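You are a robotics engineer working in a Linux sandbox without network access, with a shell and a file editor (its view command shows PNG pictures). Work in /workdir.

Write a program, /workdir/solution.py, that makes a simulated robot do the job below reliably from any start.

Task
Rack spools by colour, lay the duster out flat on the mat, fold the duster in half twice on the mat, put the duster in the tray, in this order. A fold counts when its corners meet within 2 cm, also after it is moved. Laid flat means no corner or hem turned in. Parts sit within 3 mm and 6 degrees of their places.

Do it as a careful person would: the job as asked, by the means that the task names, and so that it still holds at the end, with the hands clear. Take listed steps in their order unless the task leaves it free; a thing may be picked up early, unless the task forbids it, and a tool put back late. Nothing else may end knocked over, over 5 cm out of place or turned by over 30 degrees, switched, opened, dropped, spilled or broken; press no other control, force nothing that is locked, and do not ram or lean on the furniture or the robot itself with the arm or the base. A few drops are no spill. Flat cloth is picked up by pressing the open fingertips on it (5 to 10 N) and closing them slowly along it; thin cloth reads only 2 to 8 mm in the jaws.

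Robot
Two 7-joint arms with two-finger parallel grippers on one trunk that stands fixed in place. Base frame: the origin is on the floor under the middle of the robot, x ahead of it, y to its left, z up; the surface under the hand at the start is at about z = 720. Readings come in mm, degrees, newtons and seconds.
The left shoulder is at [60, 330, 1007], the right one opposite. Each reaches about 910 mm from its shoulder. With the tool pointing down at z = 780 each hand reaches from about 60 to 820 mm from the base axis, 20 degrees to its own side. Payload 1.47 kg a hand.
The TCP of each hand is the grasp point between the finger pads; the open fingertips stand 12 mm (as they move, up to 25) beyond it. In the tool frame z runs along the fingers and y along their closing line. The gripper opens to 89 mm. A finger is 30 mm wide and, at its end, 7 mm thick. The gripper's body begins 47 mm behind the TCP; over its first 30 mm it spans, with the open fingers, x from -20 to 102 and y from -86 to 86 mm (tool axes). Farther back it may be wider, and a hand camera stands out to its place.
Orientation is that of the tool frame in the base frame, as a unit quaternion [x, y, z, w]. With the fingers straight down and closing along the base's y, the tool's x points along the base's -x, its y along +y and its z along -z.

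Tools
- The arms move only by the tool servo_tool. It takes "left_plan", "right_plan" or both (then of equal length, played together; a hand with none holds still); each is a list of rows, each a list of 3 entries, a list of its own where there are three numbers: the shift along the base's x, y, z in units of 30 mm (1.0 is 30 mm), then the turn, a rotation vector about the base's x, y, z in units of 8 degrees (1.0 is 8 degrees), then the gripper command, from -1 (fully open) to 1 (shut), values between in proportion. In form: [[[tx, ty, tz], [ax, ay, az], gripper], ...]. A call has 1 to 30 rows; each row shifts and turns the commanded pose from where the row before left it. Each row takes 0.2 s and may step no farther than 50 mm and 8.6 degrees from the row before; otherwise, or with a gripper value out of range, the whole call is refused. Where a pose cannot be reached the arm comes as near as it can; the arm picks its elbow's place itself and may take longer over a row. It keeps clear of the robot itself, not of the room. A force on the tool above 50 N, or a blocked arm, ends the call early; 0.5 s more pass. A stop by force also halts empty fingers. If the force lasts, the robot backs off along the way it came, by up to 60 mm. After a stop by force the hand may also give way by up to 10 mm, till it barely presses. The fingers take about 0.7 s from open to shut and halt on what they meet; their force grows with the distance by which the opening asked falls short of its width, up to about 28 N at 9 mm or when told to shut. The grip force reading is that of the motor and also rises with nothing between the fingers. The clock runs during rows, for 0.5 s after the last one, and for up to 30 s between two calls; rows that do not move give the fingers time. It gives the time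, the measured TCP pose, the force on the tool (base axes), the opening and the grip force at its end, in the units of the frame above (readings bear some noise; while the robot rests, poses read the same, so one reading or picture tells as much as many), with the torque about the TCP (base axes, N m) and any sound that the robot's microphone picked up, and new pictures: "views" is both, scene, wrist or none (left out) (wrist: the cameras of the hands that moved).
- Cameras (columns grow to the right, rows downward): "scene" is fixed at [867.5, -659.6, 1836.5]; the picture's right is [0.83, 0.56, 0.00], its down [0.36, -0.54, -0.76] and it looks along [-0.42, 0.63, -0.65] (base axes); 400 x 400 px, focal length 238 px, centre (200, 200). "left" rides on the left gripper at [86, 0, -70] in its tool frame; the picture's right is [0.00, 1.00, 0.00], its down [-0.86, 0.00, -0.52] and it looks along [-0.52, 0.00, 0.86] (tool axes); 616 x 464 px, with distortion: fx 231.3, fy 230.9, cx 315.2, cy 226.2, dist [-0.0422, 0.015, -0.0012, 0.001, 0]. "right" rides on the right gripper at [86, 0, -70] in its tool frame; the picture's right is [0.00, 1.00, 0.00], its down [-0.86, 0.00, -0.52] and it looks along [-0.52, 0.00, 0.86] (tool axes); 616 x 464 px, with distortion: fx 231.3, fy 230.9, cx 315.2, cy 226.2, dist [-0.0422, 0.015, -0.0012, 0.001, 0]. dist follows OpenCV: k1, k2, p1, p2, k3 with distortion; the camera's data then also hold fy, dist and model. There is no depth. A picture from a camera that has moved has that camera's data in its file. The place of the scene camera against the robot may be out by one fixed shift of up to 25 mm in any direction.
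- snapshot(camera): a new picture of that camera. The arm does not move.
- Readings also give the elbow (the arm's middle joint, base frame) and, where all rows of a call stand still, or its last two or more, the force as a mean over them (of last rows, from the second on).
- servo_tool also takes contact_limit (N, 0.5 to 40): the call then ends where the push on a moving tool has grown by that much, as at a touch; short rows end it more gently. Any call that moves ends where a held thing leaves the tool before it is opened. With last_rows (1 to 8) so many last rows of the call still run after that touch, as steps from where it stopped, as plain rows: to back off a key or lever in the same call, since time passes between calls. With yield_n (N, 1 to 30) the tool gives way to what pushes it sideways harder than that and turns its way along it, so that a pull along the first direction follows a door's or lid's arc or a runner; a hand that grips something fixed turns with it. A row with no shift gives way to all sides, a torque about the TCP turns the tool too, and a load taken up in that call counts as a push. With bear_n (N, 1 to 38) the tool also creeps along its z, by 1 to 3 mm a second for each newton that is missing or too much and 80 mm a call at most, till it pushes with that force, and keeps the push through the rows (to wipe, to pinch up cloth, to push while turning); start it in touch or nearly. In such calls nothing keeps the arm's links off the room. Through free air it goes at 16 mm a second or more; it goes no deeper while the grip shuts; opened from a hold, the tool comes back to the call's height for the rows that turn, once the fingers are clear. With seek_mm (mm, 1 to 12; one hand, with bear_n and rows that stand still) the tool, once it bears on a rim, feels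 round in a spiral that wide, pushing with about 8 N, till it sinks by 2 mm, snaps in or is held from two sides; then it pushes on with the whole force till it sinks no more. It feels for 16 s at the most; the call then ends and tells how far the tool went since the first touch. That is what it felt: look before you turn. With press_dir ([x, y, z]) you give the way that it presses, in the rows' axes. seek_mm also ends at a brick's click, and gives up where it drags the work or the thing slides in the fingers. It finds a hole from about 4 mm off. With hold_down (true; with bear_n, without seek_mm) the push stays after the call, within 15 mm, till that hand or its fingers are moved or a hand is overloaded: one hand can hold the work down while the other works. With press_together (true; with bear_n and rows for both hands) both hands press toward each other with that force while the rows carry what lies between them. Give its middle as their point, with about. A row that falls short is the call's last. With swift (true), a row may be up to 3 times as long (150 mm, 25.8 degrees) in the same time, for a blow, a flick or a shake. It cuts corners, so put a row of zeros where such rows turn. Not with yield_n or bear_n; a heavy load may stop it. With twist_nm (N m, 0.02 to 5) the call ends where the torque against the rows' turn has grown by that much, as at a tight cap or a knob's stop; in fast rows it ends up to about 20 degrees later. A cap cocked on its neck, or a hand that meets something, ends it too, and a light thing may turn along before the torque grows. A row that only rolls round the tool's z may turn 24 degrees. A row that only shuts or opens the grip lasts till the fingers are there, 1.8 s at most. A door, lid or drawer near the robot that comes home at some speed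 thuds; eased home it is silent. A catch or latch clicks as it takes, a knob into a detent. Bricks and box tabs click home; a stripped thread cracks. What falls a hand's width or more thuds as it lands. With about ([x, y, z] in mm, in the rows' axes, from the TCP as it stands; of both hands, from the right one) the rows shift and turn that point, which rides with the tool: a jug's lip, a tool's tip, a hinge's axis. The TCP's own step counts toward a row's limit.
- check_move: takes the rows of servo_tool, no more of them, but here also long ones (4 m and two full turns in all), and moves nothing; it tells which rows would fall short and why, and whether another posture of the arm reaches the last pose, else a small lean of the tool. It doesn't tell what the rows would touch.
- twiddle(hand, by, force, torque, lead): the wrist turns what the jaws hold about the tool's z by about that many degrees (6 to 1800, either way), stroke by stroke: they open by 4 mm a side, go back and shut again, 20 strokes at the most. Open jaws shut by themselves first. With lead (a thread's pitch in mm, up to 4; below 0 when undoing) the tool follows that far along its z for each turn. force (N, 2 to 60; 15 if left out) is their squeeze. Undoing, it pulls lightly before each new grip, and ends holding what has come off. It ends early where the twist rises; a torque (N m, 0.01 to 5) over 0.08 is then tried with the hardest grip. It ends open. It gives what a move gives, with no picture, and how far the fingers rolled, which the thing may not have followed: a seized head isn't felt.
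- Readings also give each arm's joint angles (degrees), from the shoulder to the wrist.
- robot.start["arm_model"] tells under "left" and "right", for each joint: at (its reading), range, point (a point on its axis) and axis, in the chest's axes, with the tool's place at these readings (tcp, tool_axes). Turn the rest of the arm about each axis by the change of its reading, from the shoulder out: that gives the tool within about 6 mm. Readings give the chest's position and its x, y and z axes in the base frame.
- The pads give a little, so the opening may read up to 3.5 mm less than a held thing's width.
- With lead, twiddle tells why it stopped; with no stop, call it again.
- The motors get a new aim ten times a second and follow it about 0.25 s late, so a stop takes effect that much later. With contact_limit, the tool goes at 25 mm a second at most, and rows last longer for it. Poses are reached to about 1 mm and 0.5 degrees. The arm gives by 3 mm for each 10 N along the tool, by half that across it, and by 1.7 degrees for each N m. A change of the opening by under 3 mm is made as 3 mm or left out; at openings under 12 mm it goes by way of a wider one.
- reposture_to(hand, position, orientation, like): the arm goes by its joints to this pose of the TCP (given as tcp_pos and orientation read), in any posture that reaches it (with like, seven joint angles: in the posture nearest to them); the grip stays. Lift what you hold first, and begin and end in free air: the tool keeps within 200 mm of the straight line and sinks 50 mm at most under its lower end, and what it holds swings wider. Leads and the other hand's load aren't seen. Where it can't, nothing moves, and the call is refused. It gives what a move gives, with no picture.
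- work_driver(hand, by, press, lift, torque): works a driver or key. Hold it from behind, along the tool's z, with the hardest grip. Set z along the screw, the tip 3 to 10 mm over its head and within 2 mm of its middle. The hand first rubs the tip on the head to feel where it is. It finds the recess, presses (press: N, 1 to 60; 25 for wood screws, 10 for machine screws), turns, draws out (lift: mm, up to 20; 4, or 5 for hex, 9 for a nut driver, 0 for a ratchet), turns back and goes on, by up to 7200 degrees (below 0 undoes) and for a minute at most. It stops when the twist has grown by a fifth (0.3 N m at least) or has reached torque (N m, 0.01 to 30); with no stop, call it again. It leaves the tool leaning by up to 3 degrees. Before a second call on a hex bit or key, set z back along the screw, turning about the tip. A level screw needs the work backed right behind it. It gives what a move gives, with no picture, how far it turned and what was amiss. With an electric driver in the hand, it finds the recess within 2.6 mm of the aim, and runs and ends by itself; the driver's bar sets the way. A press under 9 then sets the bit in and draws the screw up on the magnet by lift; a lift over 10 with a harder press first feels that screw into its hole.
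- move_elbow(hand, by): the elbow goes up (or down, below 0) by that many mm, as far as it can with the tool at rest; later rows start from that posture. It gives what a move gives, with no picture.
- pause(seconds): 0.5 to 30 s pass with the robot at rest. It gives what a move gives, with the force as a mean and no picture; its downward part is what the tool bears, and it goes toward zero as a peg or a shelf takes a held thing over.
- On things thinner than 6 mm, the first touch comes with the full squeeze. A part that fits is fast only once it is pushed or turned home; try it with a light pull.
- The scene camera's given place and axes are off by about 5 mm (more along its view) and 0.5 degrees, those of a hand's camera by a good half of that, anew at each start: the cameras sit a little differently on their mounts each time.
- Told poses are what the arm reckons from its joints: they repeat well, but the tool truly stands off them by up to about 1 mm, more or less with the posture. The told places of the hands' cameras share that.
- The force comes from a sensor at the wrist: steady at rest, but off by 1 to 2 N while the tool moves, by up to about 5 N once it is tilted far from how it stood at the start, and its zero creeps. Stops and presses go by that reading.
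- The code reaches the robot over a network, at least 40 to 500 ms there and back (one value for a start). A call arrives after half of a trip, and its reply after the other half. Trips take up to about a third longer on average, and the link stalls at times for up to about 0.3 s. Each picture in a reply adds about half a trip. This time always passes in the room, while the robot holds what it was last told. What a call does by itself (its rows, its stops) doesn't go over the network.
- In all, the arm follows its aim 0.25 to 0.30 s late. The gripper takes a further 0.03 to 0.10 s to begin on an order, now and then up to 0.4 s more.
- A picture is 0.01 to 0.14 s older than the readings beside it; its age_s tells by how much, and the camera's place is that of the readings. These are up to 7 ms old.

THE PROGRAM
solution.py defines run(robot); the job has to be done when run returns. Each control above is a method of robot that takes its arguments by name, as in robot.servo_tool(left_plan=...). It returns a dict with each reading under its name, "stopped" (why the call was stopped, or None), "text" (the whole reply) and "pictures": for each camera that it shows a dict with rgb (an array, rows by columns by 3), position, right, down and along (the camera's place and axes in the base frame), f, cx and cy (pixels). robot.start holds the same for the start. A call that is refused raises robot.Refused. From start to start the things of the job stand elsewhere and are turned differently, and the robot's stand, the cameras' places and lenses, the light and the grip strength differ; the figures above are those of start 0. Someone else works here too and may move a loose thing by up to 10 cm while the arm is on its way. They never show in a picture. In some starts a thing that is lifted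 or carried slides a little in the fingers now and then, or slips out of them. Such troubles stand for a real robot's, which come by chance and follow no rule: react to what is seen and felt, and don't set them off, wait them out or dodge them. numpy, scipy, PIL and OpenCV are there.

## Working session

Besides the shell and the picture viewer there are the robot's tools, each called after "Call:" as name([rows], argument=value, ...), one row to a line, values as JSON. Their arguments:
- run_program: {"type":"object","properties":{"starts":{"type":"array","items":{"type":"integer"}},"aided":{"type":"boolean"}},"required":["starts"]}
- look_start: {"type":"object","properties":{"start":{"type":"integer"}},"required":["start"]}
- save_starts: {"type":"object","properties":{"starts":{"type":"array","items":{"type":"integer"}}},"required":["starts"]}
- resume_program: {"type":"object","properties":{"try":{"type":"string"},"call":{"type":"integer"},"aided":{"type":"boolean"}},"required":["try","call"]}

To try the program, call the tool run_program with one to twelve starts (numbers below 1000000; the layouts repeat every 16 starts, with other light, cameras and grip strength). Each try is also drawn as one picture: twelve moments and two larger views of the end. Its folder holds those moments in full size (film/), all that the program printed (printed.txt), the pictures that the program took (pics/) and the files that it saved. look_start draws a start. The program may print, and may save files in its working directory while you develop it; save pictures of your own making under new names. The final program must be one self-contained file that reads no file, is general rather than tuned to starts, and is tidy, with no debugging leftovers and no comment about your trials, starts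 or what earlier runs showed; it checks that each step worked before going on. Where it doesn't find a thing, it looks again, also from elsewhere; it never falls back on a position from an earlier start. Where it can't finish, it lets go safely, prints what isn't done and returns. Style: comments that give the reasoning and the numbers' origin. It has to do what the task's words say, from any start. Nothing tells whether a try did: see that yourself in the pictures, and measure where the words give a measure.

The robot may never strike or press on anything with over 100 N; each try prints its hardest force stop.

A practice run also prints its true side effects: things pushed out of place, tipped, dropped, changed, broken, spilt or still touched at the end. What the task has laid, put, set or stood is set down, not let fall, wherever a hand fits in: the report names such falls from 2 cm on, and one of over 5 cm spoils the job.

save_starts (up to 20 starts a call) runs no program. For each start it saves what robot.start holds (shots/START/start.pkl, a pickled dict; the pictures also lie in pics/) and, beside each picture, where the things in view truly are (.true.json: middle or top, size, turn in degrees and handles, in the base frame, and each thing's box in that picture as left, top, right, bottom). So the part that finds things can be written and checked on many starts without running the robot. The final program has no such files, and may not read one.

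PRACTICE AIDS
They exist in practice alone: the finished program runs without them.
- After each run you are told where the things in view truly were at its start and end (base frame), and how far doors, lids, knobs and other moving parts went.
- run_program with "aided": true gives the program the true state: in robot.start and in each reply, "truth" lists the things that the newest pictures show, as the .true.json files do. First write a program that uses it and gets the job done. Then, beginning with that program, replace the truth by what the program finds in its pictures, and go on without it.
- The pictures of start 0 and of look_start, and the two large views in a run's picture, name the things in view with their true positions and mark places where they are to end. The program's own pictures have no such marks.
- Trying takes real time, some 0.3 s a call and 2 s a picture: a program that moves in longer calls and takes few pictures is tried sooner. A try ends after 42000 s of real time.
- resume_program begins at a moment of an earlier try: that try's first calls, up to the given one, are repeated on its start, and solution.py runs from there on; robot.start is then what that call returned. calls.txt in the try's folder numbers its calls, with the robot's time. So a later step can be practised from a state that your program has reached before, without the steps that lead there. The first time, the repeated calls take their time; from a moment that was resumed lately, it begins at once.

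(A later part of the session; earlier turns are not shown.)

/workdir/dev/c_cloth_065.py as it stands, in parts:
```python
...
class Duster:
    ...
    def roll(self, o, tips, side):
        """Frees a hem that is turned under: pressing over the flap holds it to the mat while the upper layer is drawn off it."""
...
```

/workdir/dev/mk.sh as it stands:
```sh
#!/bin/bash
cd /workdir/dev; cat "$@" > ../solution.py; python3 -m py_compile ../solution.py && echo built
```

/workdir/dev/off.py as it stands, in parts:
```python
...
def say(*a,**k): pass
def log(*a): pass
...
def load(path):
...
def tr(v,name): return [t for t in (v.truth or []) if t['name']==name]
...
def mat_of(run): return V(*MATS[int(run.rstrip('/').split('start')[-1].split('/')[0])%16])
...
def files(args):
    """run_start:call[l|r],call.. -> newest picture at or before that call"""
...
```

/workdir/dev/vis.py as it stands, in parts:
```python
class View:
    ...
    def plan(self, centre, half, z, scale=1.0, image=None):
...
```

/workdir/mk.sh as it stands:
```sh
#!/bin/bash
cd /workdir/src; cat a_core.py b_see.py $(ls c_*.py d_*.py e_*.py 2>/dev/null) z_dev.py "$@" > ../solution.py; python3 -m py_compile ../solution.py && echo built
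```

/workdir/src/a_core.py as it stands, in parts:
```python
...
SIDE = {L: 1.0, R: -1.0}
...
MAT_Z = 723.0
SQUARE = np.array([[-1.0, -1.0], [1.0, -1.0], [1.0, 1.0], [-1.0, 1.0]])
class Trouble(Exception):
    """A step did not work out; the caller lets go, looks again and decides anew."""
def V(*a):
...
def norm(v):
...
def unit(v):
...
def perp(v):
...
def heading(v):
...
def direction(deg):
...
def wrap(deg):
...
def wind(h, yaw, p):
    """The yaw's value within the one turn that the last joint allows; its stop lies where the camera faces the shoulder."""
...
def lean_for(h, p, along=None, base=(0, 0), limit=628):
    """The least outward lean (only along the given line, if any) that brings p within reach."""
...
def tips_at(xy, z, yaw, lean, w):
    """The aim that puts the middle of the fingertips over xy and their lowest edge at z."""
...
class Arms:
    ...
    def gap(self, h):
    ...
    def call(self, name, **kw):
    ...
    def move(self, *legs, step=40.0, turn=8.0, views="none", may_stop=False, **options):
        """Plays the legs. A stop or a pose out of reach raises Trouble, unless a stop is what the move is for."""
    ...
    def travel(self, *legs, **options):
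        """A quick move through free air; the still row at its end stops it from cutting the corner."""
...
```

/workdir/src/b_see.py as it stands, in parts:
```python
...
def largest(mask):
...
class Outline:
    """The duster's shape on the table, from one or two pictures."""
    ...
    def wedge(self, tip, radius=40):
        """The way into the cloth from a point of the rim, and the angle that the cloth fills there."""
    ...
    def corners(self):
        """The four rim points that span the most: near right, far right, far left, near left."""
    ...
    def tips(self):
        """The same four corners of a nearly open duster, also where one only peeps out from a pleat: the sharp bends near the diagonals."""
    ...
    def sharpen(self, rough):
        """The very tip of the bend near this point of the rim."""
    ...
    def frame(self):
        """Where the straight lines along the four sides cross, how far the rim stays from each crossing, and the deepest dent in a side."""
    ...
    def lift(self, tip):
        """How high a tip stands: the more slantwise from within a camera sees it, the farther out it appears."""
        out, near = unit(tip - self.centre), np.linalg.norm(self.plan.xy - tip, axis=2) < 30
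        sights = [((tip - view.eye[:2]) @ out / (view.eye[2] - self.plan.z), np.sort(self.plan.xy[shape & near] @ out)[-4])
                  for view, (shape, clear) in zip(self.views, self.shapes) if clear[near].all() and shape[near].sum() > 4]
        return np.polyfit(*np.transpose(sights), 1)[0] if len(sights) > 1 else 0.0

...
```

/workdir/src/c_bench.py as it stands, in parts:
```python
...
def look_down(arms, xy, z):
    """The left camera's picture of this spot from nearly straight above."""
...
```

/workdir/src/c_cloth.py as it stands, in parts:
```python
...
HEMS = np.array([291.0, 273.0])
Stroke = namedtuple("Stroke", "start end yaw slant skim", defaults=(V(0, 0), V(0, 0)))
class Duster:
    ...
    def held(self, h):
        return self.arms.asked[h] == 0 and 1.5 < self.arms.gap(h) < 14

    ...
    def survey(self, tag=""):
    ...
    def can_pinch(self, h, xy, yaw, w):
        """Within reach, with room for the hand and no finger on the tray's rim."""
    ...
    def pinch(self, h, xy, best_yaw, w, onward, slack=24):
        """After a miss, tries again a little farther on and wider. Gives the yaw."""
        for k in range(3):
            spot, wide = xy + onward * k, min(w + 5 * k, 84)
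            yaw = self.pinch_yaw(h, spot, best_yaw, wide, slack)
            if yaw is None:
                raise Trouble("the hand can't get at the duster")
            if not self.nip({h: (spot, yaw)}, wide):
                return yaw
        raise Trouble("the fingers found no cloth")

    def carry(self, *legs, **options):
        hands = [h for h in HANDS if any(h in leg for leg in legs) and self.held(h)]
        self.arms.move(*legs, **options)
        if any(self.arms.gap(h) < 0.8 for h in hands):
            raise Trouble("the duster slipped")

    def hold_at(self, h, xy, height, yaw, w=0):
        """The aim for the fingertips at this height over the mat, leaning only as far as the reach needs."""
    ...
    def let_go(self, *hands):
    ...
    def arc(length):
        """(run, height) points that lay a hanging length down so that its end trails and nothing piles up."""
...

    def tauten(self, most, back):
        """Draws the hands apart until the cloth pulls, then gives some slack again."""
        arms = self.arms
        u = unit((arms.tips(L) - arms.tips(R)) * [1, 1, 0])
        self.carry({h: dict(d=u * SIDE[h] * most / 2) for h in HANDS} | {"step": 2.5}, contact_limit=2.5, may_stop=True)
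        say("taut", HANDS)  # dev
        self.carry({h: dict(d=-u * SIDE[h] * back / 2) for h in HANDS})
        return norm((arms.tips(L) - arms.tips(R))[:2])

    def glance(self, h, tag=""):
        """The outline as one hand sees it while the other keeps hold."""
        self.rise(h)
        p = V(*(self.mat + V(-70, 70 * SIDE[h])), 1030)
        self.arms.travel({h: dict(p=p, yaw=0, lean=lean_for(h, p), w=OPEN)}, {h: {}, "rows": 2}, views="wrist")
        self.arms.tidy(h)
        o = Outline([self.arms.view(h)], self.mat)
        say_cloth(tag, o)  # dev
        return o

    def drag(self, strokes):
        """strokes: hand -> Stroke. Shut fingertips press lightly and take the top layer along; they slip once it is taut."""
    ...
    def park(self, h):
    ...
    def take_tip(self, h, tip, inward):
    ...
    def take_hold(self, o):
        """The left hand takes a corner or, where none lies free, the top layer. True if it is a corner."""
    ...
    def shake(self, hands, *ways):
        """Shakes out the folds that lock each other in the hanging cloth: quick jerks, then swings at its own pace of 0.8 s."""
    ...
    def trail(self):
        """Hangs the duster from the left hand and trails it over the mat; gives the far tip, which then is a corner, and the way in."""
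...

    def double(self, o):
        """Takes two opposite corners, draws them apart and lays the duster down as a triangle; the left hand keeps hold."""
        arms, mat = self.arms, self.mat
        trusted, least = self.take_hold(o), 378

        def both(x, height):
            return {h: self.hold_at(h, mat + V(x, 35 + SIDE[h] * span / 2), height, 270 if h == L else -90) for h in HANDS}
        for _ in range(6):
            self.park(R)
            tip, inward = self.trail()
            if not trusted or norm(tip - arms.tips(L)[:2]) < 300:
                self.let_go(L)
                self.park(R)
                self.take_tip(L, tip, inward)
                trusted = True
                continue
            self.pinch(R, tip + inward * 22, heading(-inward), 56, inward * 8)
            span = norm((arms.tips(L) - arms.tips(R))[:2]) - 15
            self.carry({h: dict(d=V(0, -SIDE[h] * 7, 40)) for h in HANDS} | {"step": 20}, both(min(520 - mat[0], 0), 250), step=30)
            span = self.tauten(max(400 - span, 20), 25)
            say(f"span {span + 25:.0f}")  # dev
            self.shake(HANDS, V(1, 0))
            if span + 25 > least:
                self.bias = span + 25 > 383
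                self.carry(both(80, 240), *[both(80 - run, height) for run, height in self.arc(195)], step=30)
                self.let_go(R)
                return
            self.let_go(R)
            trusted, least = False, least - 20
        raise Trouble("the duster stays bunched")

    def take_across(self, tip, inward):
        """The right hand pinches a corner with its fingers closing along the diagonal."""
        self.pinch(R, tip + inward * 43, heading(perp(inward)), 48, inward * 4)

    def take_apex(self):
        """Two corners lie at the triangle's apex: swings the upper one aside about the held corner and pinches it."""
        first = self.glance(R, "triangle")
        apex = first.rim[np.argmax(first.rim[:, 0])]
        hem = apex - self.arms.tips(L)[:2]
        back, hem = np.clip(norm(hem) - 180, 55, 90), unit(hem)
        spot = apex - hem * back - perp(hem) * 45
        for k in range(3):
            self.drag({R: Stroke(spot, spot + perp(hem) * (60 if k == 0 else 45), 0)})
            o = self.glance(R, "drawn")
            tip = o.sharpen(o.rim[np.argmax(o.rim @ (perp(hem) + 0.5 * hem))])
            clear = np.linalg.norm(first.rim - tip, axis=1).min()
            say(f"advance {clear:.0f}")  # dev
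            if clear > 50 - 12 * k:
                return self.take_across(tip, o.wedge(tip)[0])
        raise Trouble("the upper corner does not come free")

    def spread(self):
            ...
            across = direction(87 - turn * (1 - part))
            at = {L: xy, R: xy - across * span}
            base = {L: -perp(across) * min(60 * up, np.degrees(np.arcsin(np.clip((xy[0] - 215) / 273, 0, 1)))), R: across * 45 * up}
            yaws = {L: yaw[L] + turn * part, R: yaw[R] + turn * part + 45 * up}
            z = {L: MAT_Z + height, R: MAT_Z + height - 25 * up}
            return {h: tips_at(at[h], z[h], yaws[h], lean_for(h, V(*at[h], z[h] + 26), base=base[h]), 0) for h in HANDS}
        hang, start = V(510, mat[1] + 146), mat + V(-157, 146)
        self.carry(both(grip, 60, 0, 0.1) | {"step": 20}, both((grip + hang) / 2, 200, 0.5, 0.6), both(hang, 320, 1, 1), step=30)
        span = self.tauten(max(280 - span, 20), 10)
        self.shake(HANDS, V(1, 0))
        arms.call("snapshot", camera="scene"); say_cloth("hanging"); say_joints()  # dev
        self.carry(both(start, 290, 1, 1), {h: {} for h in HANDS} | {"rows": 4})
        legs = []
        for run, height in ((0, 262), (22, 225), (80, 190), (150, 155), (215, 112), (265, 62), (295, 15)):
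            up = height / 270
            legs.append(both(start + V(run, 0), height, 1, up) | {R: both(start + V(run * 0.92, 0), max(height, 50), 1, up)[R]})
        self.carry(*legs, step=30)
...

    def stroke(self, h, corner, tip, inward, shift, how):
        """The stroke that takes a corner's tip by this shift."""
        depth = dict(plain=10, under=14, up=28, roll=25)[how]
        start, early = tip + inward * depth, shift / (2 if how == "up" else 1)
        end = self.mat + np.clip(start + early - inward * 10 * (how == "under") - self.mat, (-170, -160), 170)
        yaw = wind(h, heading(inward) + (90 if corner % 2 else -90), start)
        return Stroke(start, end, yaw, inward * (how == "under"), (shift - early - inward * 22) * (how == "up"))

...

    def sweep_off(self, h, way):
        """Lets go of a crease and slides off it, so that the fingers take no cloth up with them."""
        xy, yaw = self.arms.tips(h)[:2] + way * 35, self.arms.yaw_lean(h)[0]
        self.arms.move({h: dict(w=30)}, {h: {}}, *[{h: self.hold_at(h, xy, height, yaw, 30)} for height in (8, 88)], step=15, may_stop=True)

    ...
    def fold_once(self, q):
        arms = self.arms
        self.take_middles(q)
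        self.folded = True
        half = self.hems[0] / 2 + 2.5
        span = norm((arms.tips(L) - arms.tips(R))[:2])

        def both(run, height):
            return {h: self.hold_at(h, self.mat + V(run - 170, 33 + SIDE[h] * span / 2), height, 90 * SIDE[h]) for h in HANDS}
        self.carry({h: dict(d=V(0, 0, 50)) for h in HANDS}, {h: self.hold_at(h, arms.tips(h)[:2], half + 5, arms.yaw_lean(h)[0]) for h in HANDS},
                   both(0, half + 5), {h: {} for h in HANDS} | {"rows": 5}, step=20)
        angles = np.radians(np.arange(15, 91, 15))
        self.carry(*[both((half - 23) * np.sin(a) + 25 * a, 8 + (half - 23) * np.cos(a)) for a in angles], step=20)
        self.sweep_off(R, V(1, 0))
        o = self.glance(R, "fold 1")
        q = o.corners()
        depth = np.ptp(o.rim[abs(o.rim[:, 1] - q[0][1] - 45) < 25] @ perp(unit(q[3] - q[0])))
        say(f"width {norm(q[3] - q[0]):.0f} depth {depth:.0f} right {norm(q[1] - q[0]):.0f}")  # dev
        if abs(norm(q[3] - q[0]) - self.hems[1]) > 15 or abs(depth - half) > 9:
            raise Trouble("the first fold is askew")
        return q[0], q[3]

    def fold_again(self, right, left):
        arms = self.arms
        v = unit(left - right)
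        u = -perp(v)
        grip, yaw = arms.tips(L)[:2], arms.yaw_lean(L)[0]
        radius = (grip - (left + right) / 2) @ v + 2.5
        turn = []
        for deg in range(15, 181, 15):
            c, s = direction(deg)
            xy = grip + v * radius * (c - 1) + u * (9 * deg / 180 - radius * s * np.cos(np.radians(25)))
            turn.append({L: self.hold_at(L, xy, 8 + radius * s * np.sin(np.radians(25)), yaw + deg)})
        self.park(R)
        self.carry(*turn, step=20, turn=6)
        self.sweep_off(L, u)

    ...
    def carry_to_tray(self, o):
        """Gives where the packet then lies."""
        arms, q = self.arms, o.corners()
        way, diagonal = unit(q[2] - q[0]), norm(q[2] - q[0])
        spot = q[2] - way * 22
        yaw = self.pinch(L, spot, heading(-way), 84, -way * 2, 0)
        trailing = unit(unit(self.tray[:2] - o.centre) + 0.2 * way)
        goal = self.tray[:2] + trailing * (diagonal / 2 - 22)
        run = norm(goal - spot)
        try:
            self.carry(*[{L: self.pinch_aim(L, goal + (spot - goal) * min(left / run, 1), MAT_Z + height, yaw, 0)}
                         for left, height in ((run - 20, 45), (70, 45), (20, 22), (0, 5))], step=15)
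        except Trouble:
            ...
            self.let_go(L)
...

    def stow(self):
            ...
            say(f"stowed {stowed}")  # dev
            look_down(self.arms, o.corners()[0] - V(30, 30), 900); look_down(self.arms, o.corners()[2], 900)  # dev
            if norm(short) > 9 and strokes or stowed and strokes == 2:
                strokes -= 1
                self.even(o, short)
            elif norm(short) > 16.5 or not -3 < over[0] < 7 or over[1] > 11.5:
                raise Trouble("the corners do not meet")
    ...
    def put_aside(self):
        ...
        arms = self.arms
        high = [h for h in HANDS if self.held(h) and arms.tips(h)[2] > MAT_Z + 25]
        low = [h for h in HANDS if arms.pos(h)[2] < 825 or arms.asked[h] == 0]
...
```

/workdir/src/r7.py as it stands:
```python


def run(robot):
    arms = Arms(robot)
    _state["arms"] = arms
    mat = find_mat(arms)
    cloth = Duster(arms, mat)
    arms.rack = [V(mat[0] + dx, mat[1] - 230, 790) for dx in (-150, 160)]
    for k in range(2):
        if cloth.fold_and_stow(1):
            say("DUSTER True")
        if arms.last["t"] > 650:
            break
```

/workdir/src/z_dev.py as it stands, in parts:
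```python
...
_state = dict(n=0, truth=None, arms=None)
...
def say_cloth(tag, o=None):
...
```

```bash
cd /workdir; cp src/c_cloth.py dev/c_cloth_096.py; cp src/b_see.py dev/b_see_096.py; python3 - <<'E'
import re
p='src/c_cloth.py'; s=open(p).read()
def rep(a,b,n=1):
    global s
    assert s.count(a)>=1,a
    s=s.replace(a,b) if n==0 else s.replace(a,b,n)
def between(a,b,new):
    global s
    i=s.index(a); j=s.index(b,i); s=s[:i]+new+s[j:]
rep("self.arms.asked[h] == 0 and 1.5 < self.arms.gap(h) < 14","self.arms.asked[h] == 0 and 1.75 < self.arms.gap(h) < 14")
rep("if any(h in leg for leg in legs) and self.held(h)]\n        self.arms.move(*legs, **options)","if any(h in leg for leg in legs) and self.arms.asked[h] == 0]\n        self.arms.move(*legs, **options)")
between("    def tauten(","    def glance(",'''    def tauten(self, most, back, force=2.5):
        """Draws the hands apart, to the given span at most, until the cloth pulls; then gives some slack again. Gives the taut span."""
        arms = self.arms
        apart = (arms.tips(L) - arms.tips(R)) * [1, 1, 0]
        u, more = unit(apart), max(most - norm(apart), 20)
        self.carry({h: dict(d=u * SIDE[h] * more / 2) for h in HANDS} | {"step": 2.5}, contact_limit=force, may_stop=True)
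        say("taut", HANDS)  # dev
        self.carry({h: dict(d=-u * SIDE[h] * back / 2) for h in HANDS})
        return norm((arms.tips(L) - arms.tips(R))[:2]) + back

''')
rep("span = self.tauten(max(280 - span, 20), 10)","span = self.tauten(280, 10) - 10")
between("    def double(","    def take_across(",'''    def double(self, o):
        """Takes two opposite corners, draws them apart and lays the duster down as a triangle; the left hand keeps hold."""
        arms, mat = self.arms, self.mat
        tries, swapped, least = 2 * self.take_hold(o), False, 378

        def both(x, height):
            return {h: self.hold_at(h, mat + V(x, 35 + SIDE[h] * (span - 25) / 2), height, 270 if h == L else -90) for h in HANDS}
        for _ in range(8):
            self.park(R)
            tip, inward = self.trail()
            if not tries or norm(tip - arms.tips(L)[:2]) < (205 if swapped else 300):
                self.let_go(L)
                self.park(R)
                self.take_tip(L, tip, inward)
                tries, swapped = 2, True
                continue
            self.pinch(R, tip + inward * 22, heading(-inward), 56, inward * 8)
            span = norm((arms.tips(L) - arms.tips(R))[:2]) + 10
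            self.carry({h: dict(d=V(0, -SIDE[h] * 7, 40)) for h in HANDS} | {"step": 20}, both(min(520 - mat[0], 0), 250), step=30)
            for force in (2.5, 5):
                span = self.tauten(400, 25, force)
                say(f"span {span:.0f}")  # dev
                self.shake(HANDS, V(1, 0))
                if span > least:
                    self.bias = span > 383
                    self.carry(both(120, 260), *[both(80 - run, height) for run, height in self.arc(195)], step=30)
                    return self.let_go(R)
            self.let_go(R)
            tries, swapped, least = tries - 1, False, least - 8
        raise Trouble("the duster stays bunched")

''')
between("        for k in range(3):\n            self.drag({R: Stroke(spot","        raise Trouble(\"the upper corner",'''        clear = 0
        for k in range(3):
            start = spot + perp(hem) * clear
            self.drag({R: Stroke(start, start + perp(hem) * (60 if k == 0 else 40), 0)})
            o = self.glance(R, "drawn")
            tip = o.sharpen(o.rim[np.argmax(o.rim @ (perp(hem) + 0.5 * hem))])
            clear = np.linalg.norm(first.rim - tip, axis=1).min()
            say(f"advance {clear:.0f} {o.wedge(tip, 26)[1]:.0f}")  # dev
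            if clear > 30 - 10 * k:
                return self.take_across(tip, o.wedge(tip)[0])
''')
between("    def stroke(","    def sweep_off(",'''    def stroke(self, corner, tip, inward, shift, depth=10, under=False):
        """The stroke that takes a corner's tip by this shift, as an entry for drag."""
        h, start = R if corner < 2 else L, tip + inward * (depth + 4 * under)
        end = self.mat + np.clip(start + shift - inward * 10 * under - self.mat, (-170, -160), 168)
        return {h: Stroke(start, end, wind(h, heading(inward) + (90 if corner % 2 else -90), start), inward * under)}

    def bend_back(self, h, tip, inward):
        """Clamps a standing tip, peels its corner up and bends the tip the other way."""
        arms = self.arms
        turn = wrap(-90 * SIDE[h] - heading(inward))

        def at(run, height, part, w=0):
            xy, yaw = tip + inward * run, 180 * SIDE[h] - turn * (1 - part)
            lean = lean_for(h, V(*xy, MAT_Z + height + 26), direction(yaw), direction(heading(inward) + turn * part) * 68 * part, 634)
            return {h: tips_at(xy + direction(yaw) * np.clip(lean @ direction(yaw), -7, 7), MAT_Z + height, yaw, lean, w)}
        arms.travel(at(0, 85, 0, 36))
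        arms.move(at(0, 25, 0, 36))
        arms.move(at(0, 3.2, 0, 36), at(0, 3.2, 0) | {"rows": 4}, {h: {}, "rows": 3}, step=8)
        say("clamp", [h])  # dev
        if arms.gap(h) > 0.6:
            peel = [at(120 * (1 - np.cos(np.radians(a))), 3 + 105 * np.sin(np.radians(a)), a / 90) for a in range(15, 91, 15)]
            arms.move(*peel, {h: {}, "rows": 2}, *peel[-2::-1], at(-4, 14, 0), step=15, turn=6, may_stop=True)
        arms.move({h: dict(w=30)}, {h: {}}, {h: dict(d=V(0, 0, 90))}, may_stop=True)

    def smooth(self):
        """Works on the corners until the duster lies flat in the mat's middle. Gives its corners."""
        done, faults, bent, under, rolled = [], [], [0] * 4, {1}, 1
        for k in range(18):
            o = self.survey(f"smooth {k}")
            if o.area < 0.55 * HEMS.prod():
                break
            (q, gaps, dent), tips = o.frame(), o.tips()
            lifts = V(*map(o.lift, tips))
            sides = np.linalg.norm(q - np.roll(q, -1, 0), axis=1)
            hems = HEMS if sides[0] + sides[2] > sides[1] + sides[3] else HEMS[::-1]
            home = self.mat + V(0, 160 - hems[1] / 2) + SQUARE * (hems / 2 + 2)
            off, skew = home.mean(0) - o.centre, norm(q[2] - q[0]) - norm(q[3] - q[1])
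            placed = abs(q - self.mat).max() < 178 and q[:, 1].min() > self.mat[1] - 150
            fault = max(dent, gaps.max() - 2, (np.tile(hems, 2) - sides).max() / 2, lifts.max() - 6, abs(skew) / 2.4)
            say(f"sides {sides.round()} dent {dent:.0f} gaps {gaps.round()} lifts {lifts.round()} angles {[round(o.wedge(t, 16)[1]) for t in tips]} skew {skew:.0f} off {off.round()} fault {fault:.1f}")  # dev
            axes = unit(V(np.sum(SQUARE * hems * tips), np.sum((SQUARE * hems)[:, ::-1] * (-1, 1) * tips)))
            axes = np.array([axes, perp(axes)])
            nearly = rolled is None and o.area > 0.92 * HEMS.prod()
            standing = [i for i in range(4) if nearly and lifts[i] > 6.5 and gaps[i] < 15 and bent[i] < 2]
            tucked = [i for i in range(4) if nearly and gaps[i] > 12 and o.wedge(tips[i], 16)[1] > 118 and i not in standing]
            if placed and fault < (5 if k < 8 else 8) and not standing:
                self.hems = hems
                return q
            faults.append(fault)
            if k > 8 and min(faults[-6:]) > 0.8 * min(faults[:-6]):
                break
            if tucked:
                rolled = i = tucked[k % len(tucked)]
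                under.add(i)
                inward = -unit(SQUARE[i] @ axes)
                say(f"pair roll{i}")  # dev
                self.drag(self.stroke(i, q[i] + inward * gaps[i], inward, inward * np.clip(2 * gaps[i] + 5, 32, 70), 25))
            elif standing and fault < 15:
                i = max(standing, key=lambda i: lifts[i])
                bent[i] += 1
                say(f"pair bend{i}")  # dev
                self.bend_back(R if i < 2 else L, tips[i], -unit(SQUARE[i] @ axes))
            else:
                moves = (np.maximum(hems / 2 + 4 - SQUARE * ((tips - tips.mean(0)) @ axes.T), 0) * SQUARE) @ axes
                need = np.linalg.norm(moves, axis=1) + 500 * (np.arange(4) == rolled)
                pair = max(((0, 2), (1, 3)), key=lambda p: need[list(p)].sum() * (0.5 if [p] == done[-1:] else 1))
                if (norm(off) > 45 or (not placed and fault < 8)) and rolled is None and set(done[-2:]) != {(0, 3), (1, 2)}:
                    pair, moves = next(p for p in ((0, 3), (1, 2))[::1 if off[0] < 0 else -1] if [p] != done[-1:]), home - tips
                done.append(pair)
                say("pair " + "".join(f"{i}" + "un" * (i in under) for i in pair))  # dev
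                first, second = (self.stroke(i, tips[i], o.wedge(tips[i], 26)[0], moves[i], under=i in under) for i in pair)
                self.drag(first | second)
                rolled = None
        raise Trouble("the duster does not come flat")

''')
rep("        q = o.corners()\n        depth = np.ptp","        q = o.frame()[0]\n        depth = np.ptp")
rep("u * (9 * deg / 180","u * (7 * deg / 180")
rep("            look_down(self.arms, o.corners()[0] - V(30, 30), 900); look_down(self.arms, o.corners()[2], 900)  # dev\n","")
rep("norm(short) > 16.5 or not -3 < over[0] < 7 or over[1] > 11.5","norm(short) > 18 or not -3 < over[0] < 9 or over[1] > 11.5")
rep("high = [h for h in HANDS if self.held(h) and","high = [h for h in HANDS if arms.asked[h] == 0 and arms.gap(h) > 0.8 and")
open(p,'w').write(s)
p='src/b_see.py'; s=open(p).read()
rep("""np.sort(self.plan.xy[shape & near] @ out)[-4])
                  for view, (shape, clear) in zip(self.views, self.shapes) if clear[near].all() and shape[near].sum() > 4]""","""np.sort(self.plan.xy[largest(shape & near)] @ out)[-4])
                  for view, (shape, clear) in zip(self.views, self.shapes) if clear[near].all() and shape[near].sum() > 50]""")
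open(p,'w').write(s)
E
cat > dev/ol.py <<'E'
exec(open('/workdir/dev/off.py').read())
import re
# ol.py RUN what: frame() at the fold 1 looks against the truth, or lifts at every survey
r,what=sys.argv[1:3]
for d in sorted(glob.glob(f'/workdir/runs/{r}_start*')):
    s=d.split('start')[-1]
    if sys.argv[3:] and s not in sys.argv[3:]: continue
    for l in open(d+'/log.txt'):
        m=re.match(r'\[(\d+) t=\d+\] (fold 1|LOOK)',l)
        if not m: continue
        n=int(m.group(1))
        if what=='f1' and m.group(2)=='fold 1':
            v=load(files([f'{r}s{s}:{n}r'])[0]); o=Outline([v],mat_of(d)); c=np.array(tr(v,'duster')[0]['own_corners'])
            q,q2=o.frame()[0],o.corners()
            print(s,n,'frame',q[[0,3]].round().tolist(),'corners',q2[[0,3]].round().tolist(),'true',c[np.argsort(c[:,1])].round().astype(int).tolist())
        if what=='lift' and m.group(2)=='LOOK':
            fs=[f for cam in ('left','right') for f in [x for x in sorted(glob.glob(f'{d}/p*_{cam}.png')) if int(os.path.basename(x)[1:4])<=n][-2:]]
            vs=[load(f) for f in fs]; o=Outline(vs,mat_of(d)); q=o.frame()[0]
            c=np.array(tr(vs[-1],'duster')[0]['own_corners']); e=c[:,:2]-c[:,:2].mean(0); c=c[[int(np.argmax(e@w)) for w in SQUARE]]
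            print(s,n,np.round([o.lift(t) for t in o.tips()]),c[:,2]-724,'skew',round(norm(q[2]-q[0])-norm(q[3]-q[1])),round(norm((c[2]-c[0])[:2])-norm((c[3]-c[1])[:2])))
E
python3 dev/ol.py 096 f1; python3 dev/ol.py 096 lift 54 52 56 | cut -c1-100
```

```text
50 146 frame [[518.0, -181.0], [515.0, 100.0]] corners [[522.0, -181.0], [520.0, 95.0]] true [[520, -181, 726], [524, -180, 724], [520, 91, 737], [527, 96, 724]]
52 95 frame [[370.0, -80.0], [368.0, 195.0]] corners [[369.0, -78.0], [370.0, 189.0]] true [[369, -81, 724], [376, -80, 724], [371, 193, 724], [374, 193, 724]]
52 279 frame [[368.0, -90.0], [362.0, 205.0]] corners [[370.0, -89.0], [365.0, 199.0]] true [[370, -92, 727], [376, -90, 724], [366, 203, 724], [371, 206, 724]]
53 93 frame [[468.0, -30.0], [463.0, 246.0]] corners [[470.0, -27.0], [467.0, 241.0]] true [[474, -32, 724], [469, -31, 724], [466, 245, 724], [476, 245, 724]]
56 104 frame [[479.0, -90.0], [470.0, 206.0]] corners [[483.0, -87.0], [474.0, 204.0]] true [[482, -91, 724], [480, -90, 735], [472, 203, 732], [484, 204, 724]]
58 95 frame [[466.0, -227.0], [465.0, 49.0]] corners [[468.0, -224.0], [469.0, 42.0]] true [[466, -229, 730], [472, -226, 728], [467, 47, 725], [473, 48, 725]]
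58 291 frame [[472.0, -228.0], [472.0, 48.0]] corners [[472.0, -227.0], [474.0, 40.0]] true [[469, -229, 731], [475, -224, 726], [473, 45, 724], [474, 46, 724]]
59 164 frame [[421.0, -91.0], [415.0, 218.0]] corners [[423.0, -90.0], [418.0, 202.0]] true [[421, -92, 726], [426, -90, 726], [435, 205, 724], [417, 206, 726]]
60 88 frame [[471.0, -128.0], [467.0, 150.0]] corners [[471.0, -128.0], [473.0, 144.0]] true [[469, -128, 729], [472, -123, 724], [471, 148, 724], [478, 149, 724]]
63 102 frame [[373.0, -126.0], [367.0, 148.0]] corners [[377.0, -122.0], [373.0, 142.0]] true [[379, -126, 724], [373, -120, 735], [373, 146, 724], [377, 148, 724]]
52 78 [-0. 10. 13. -1.] [ 0. 10. 14.  0.] skew 130 85
52 86 [ 0.  4.  9. -1.] [0. 3. 9. 0.] skew -9 -7
52 238 [ 3.  3. 10. -5.] [ 3.  9. 12. -3.] skew 34 37
52 246 [ 3.  4.  8. -2.] [ 4.  4. 10.  0.] skew -12 -13
52 254 [ 1.  4. -1. -2.] [2. 4. 0. 0.] skew 10 13
52 262 [ 1.  5.  1. -3.] [2. 5. 0. 0.] skew -1 1
52 270 [ 1.  6. -0. -1.] [2. 6. 0. 0.] skew 1 6
54 76 [ 1.  1.  7. 17.] [ 2. 27. 20. 20.] skew 19 172
54 146 [-5. 17. 17.  9.] [ 0. 10. 24. 10.] skew 92 114
54 154 [ 2. 11.  8.  8.] [ 4. 16. 10. 10.] skew -3 14
54 164 [ 1. 12.  6.  8.] [ 3. 17.  9. 10.] skew 7 27
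54 174 [ 3. 15.  6.  7.] [ 3. 17.  9.  9.] skew 3 17
54 184 [-0. 15.  7.  7.] [ 2. 17. 10.  9.] skew 3 18
54 194 [ 3. 15. 10.  7.] [ 4. 16. 13.  9.] skew -12 3
54 202 [ 3. 10.  9.  7.] [ 4. 12. 13.  9.] skew -2 18
54 212 [ 2. 11.  9.  8.] [ 3. 12. 11.  9.] skew 3 21
54 220 [1. 6. 6. 7.] [ 3. 11.  9.  9.] skew -5 20
54 228 [1. 7. 7. 7.] [ 3. 11. 10.  9.] skew 1 46
54 238 [0. 6. 7. 8.] [ 2. 11. 11.  9.] skew 14 51
54 246 [1. 6. 8. 8.] [ 2. 11. 10.  9.] skew -11 14
56 87 [-1.  1. 11.  2.] [ 0.  2. 17.  4.] skew 45 85
56 95 [-1.  4.  4.  3.] [0. 4. 7. 6.] skew -20 -14
56 252 [ 6.  7.  1. 10.] [ 7.  0.  3. 16.] skew 21 94
56 260 [ 4.  0.  2. 12.] [ 5.  0.  3. 16.] skew -2 51
56 268 [ 4. -1.  2. 12.] [ 5.  0.  3. 16.] skew 17 65
56 276 [ 6. -1.  1. 12.] [ 8.  0.  3. 16.] skew -7 4
56 284 [ 3. -0. -2. 12.] [ 4.  0.  0. 16.] skew 0 11
56 294 [ 3. -1. -3. 12.] [ 4.  0.  0. 16.] skew -7 4
56 302 [ 2. -1. -3. 12.] [ 3.  0.  0. 16.] skew 9 18
56 312 [ 3. -1. -3. 12.] [ 4.  0.  0. 16.] skew -3 9
56 320 [ 4. -1. -3. 11.] [ 5.  0.  0. 16.] skew 1 21
```

```bash
cd /workdir; cat > dev/ax.py <<'E'
exec(open('/workdir/dev/off.py').read())
import re,pickle
rows=[]
for r,u0 in [a.split(':') for a in sys.argv[1:]]:
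  for d in sorted(glob.glob(f'/workdir/runs/{r}_start*')):
    s=d.split('start')[-1]; Ls=open(d+'/log.txt').read().split('\n')
    for i,l in enumerate(Ls):
        if 'LOOK' in l and '[[' in l: flat=np.array(eval(l[l.index('[['):]))
        m=re.match(r'\[(\d+) t=\d+\] fold 1',l)
        if not m: continue
        nx=[x for x in Ls[i+1:i+12] if '] packet' in x or 'TROUBLE' in x]
        if not nx or 'TROUBLE' in nx[0]: continue
        e=flat[:,:2]-flat[:,:2].mean(0); k=[int(np.argmax(e@w)) for w in ((1,1),(-1,1),(-1,-1),(1,-1))]
        n=int(m.group(1)); v=load(files([f'{r}s{s}:{n}r'])[0]); o=Outline([v],mat_of(d)); c=np.array(tr(v,'duster')[0]['own_corners'])[k]
        pk=np.array(eval(nx[0][nx[0].index('[['):]))[k]
        q,q2=o.frame()[0],o.corners(); a=lambda w: -(heading(w)-90)
        skew=norm((flat[k[0]]-flat[k[2]])[:2])-norm((flat[k[1]]-flat[k[3]])[:2])
        top=(pk[0]+pk[1]-pk[2]-pk[3])[:2]/2
        rows.append([int(r),int(s),float(u0),a(q2[3]-q2[0]),a(q[3]-q[0]),a(q[2]-q[1]),-heading(q[1]-q[0]),a((c[0]+c[1]-c[2]-c[3])[:2]),skew,*top,*(pk[0]-pk[3])[:2],flat[:,2].max()-724,norm(q2[3]-q2[0])>282])
A=np.array(rows); np.set_printoptions(suppress=True,linewidth=200,precision=1)
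print('run start u corners near far right true skew top(x,y) FL-FR zmax wide'); print(A); pickle.dump(A,open('/workdir/dev/v/ax.pkl','wb'))
E
python3 dev/ax.py 090:5 096:9
```

```text
run start u corners near far right true skew top(x,y) FL-FR zmax wide
[[ 90.   44.    5.   -0.2  -1.1  -2.1  -0.6   0.2  -6.7  -8.    7.5  -7.    4.    9.    0. ]
 [ 90.   44.    5.    0.4  -1.   -3.    0.5  -0.    5.   -2.5   2.5  -4.   -1.    5.    1. ]
 [ 90.   45.    5.   -0.6  -0.9  -1.3   0.6  -1.2   1.1  -6.5   0.5 -11.   -4.    5.    0. ]
 [ 90.   46.    5.   -0.2  -1.3  -4.2  -0.5  -0.6   2.5  -4.    2.5  -8.    0.   14.    0. ]
 [ 90.   46.    5.   -0.7  -1.6  -1.    0.8  -1.8   9.1 -12.5  14.  -22.   -3.   15.    0. ]
 [ 90.   46.    5.   -1.9  -1.3  -2.   -1.1  -1.8   9.6   0.   17.   -2.    7.   11.    0. ]
 [ 90.   47.    5.   -1.3  -1.6  -3.5  -0.8  -1.   -3.5  -7.5   8.5  -9.    3.    8.    0. ]
 [ 90.   48.    5.   -0.   -0.3  -0.2   0.7   0.5  -0.3  -5.5  -1.   -6.   -8.    6.    0. ]
 [ 90.   51.    5.   -0.4  -1.6  -3.2  -0.   -0.4   5.5  -7.5  -5.5 -10.  -15.    6.    0. ]
 [ 90.   53.    5.   -0.9  -0.6  -1.3  -1.   -0.8  -9.6   1.5  17.5  -3.    6.    1.    0. ]
 [ 90.   53.    5.   -4.   -3.9  -4.7  -3.9  -6.8  -1.1  -5.5   4.5 -20.    1.   21.    1. ]
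 [ 90.   54.    5.   -0.2  -0.7  -0.9   0.3   0.3  -2.2  -5.    8.  -10.    9.   14.    0. ]
 [ 90.   55.    5.   -0.9  -1.   -4.2  -0.5  -1.    1.9  -9.    3.  -11.   -5.    2.    0. ]
 [ 96.   50.    9.   -0.4  -0.7  -3.5  -0.6   0.3   6.6   6.5   5.    6.  -14.   12.    0. ]
 [ 96.   52.    9.    0.2  -0.3  -3.3   0.8  -0.   -6.7  -0.5  -4.   -2.   -9.    9.    0. ]
 [ 96.   52.    9.   -1.   -1.   -2.3  -0.   -0.9   6.    4.5  -9.    3.  -11.    6.    1. ]
 [ 96.   53.    9.   -0.6  -0.9  -1.4  -2.4  -0.1 -19.6   4.5   4.    4.    4.   13.    0. ]
 [ 96.   56.    9.   -1.8  -1.7  -3.6  -1.6  -0.6 -14.2  -2.   11.5   1.    8.    7.    1. ]
 [ 96.   58.    9.    0.2  -0.3  -1.1  -0.    0.2  -2.3  11.5 -12.    4.  -13.    0.    0. ]
 [ 96.   58.    9.    0.4  -0.   -1.9   0.4   0.3  -1.1  -2.   -6.   -4.  -11.    0.    0. ]
 [ 96.   59.    9.   -1.   -0.9  -2.   -0.6   0.5  -5.    4.5  -8.    2.   -5.    2.    1. ]
 [ 96.   60.    9.    0.4  -0.8  -1.2   0.3   0.8  -4.6  -3.5  -5.   -1.  -11.    4.    0. ]
 [ 96.   63.    9.   -0.9  -1.2  -0.9   1.8  -0.2 -10.   14.  -11.   16.  -16.    7.    0. ]]
```

```bash
cd /workdir; python3 - <<'E'
p='src/c_cloth.py'; s=open(p).read()
def rep(a,b):
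    global s
    assert a in s,a
    s=s.replace(a,b,1)
rep("        q = o.frame()[0]\n        depth = np.ptp","        q = o.corners()\n        depth = np.ptp")
rep("        trailing = unit(unit(self.tray","        peek('packet pinched')  # dev\n        trailing = unit(unit(self.tray")
rep("        self.let_go(L)\n        if self.can_pinch(L, goal","        peek('packet carried')  # dev\n        self.let_go(L)\n        peek('packet released')  # dev\n        if self.can_pinch(L, goal")
open(p,'w').write(s)
open('src/z_dev.py','a').write('''

def peek(tag):
    _state["arms"].call("snapshot", camera="scene")
    say_cloth(tag)
''')
E
./mk.sh r7.py
```

```text
built
```

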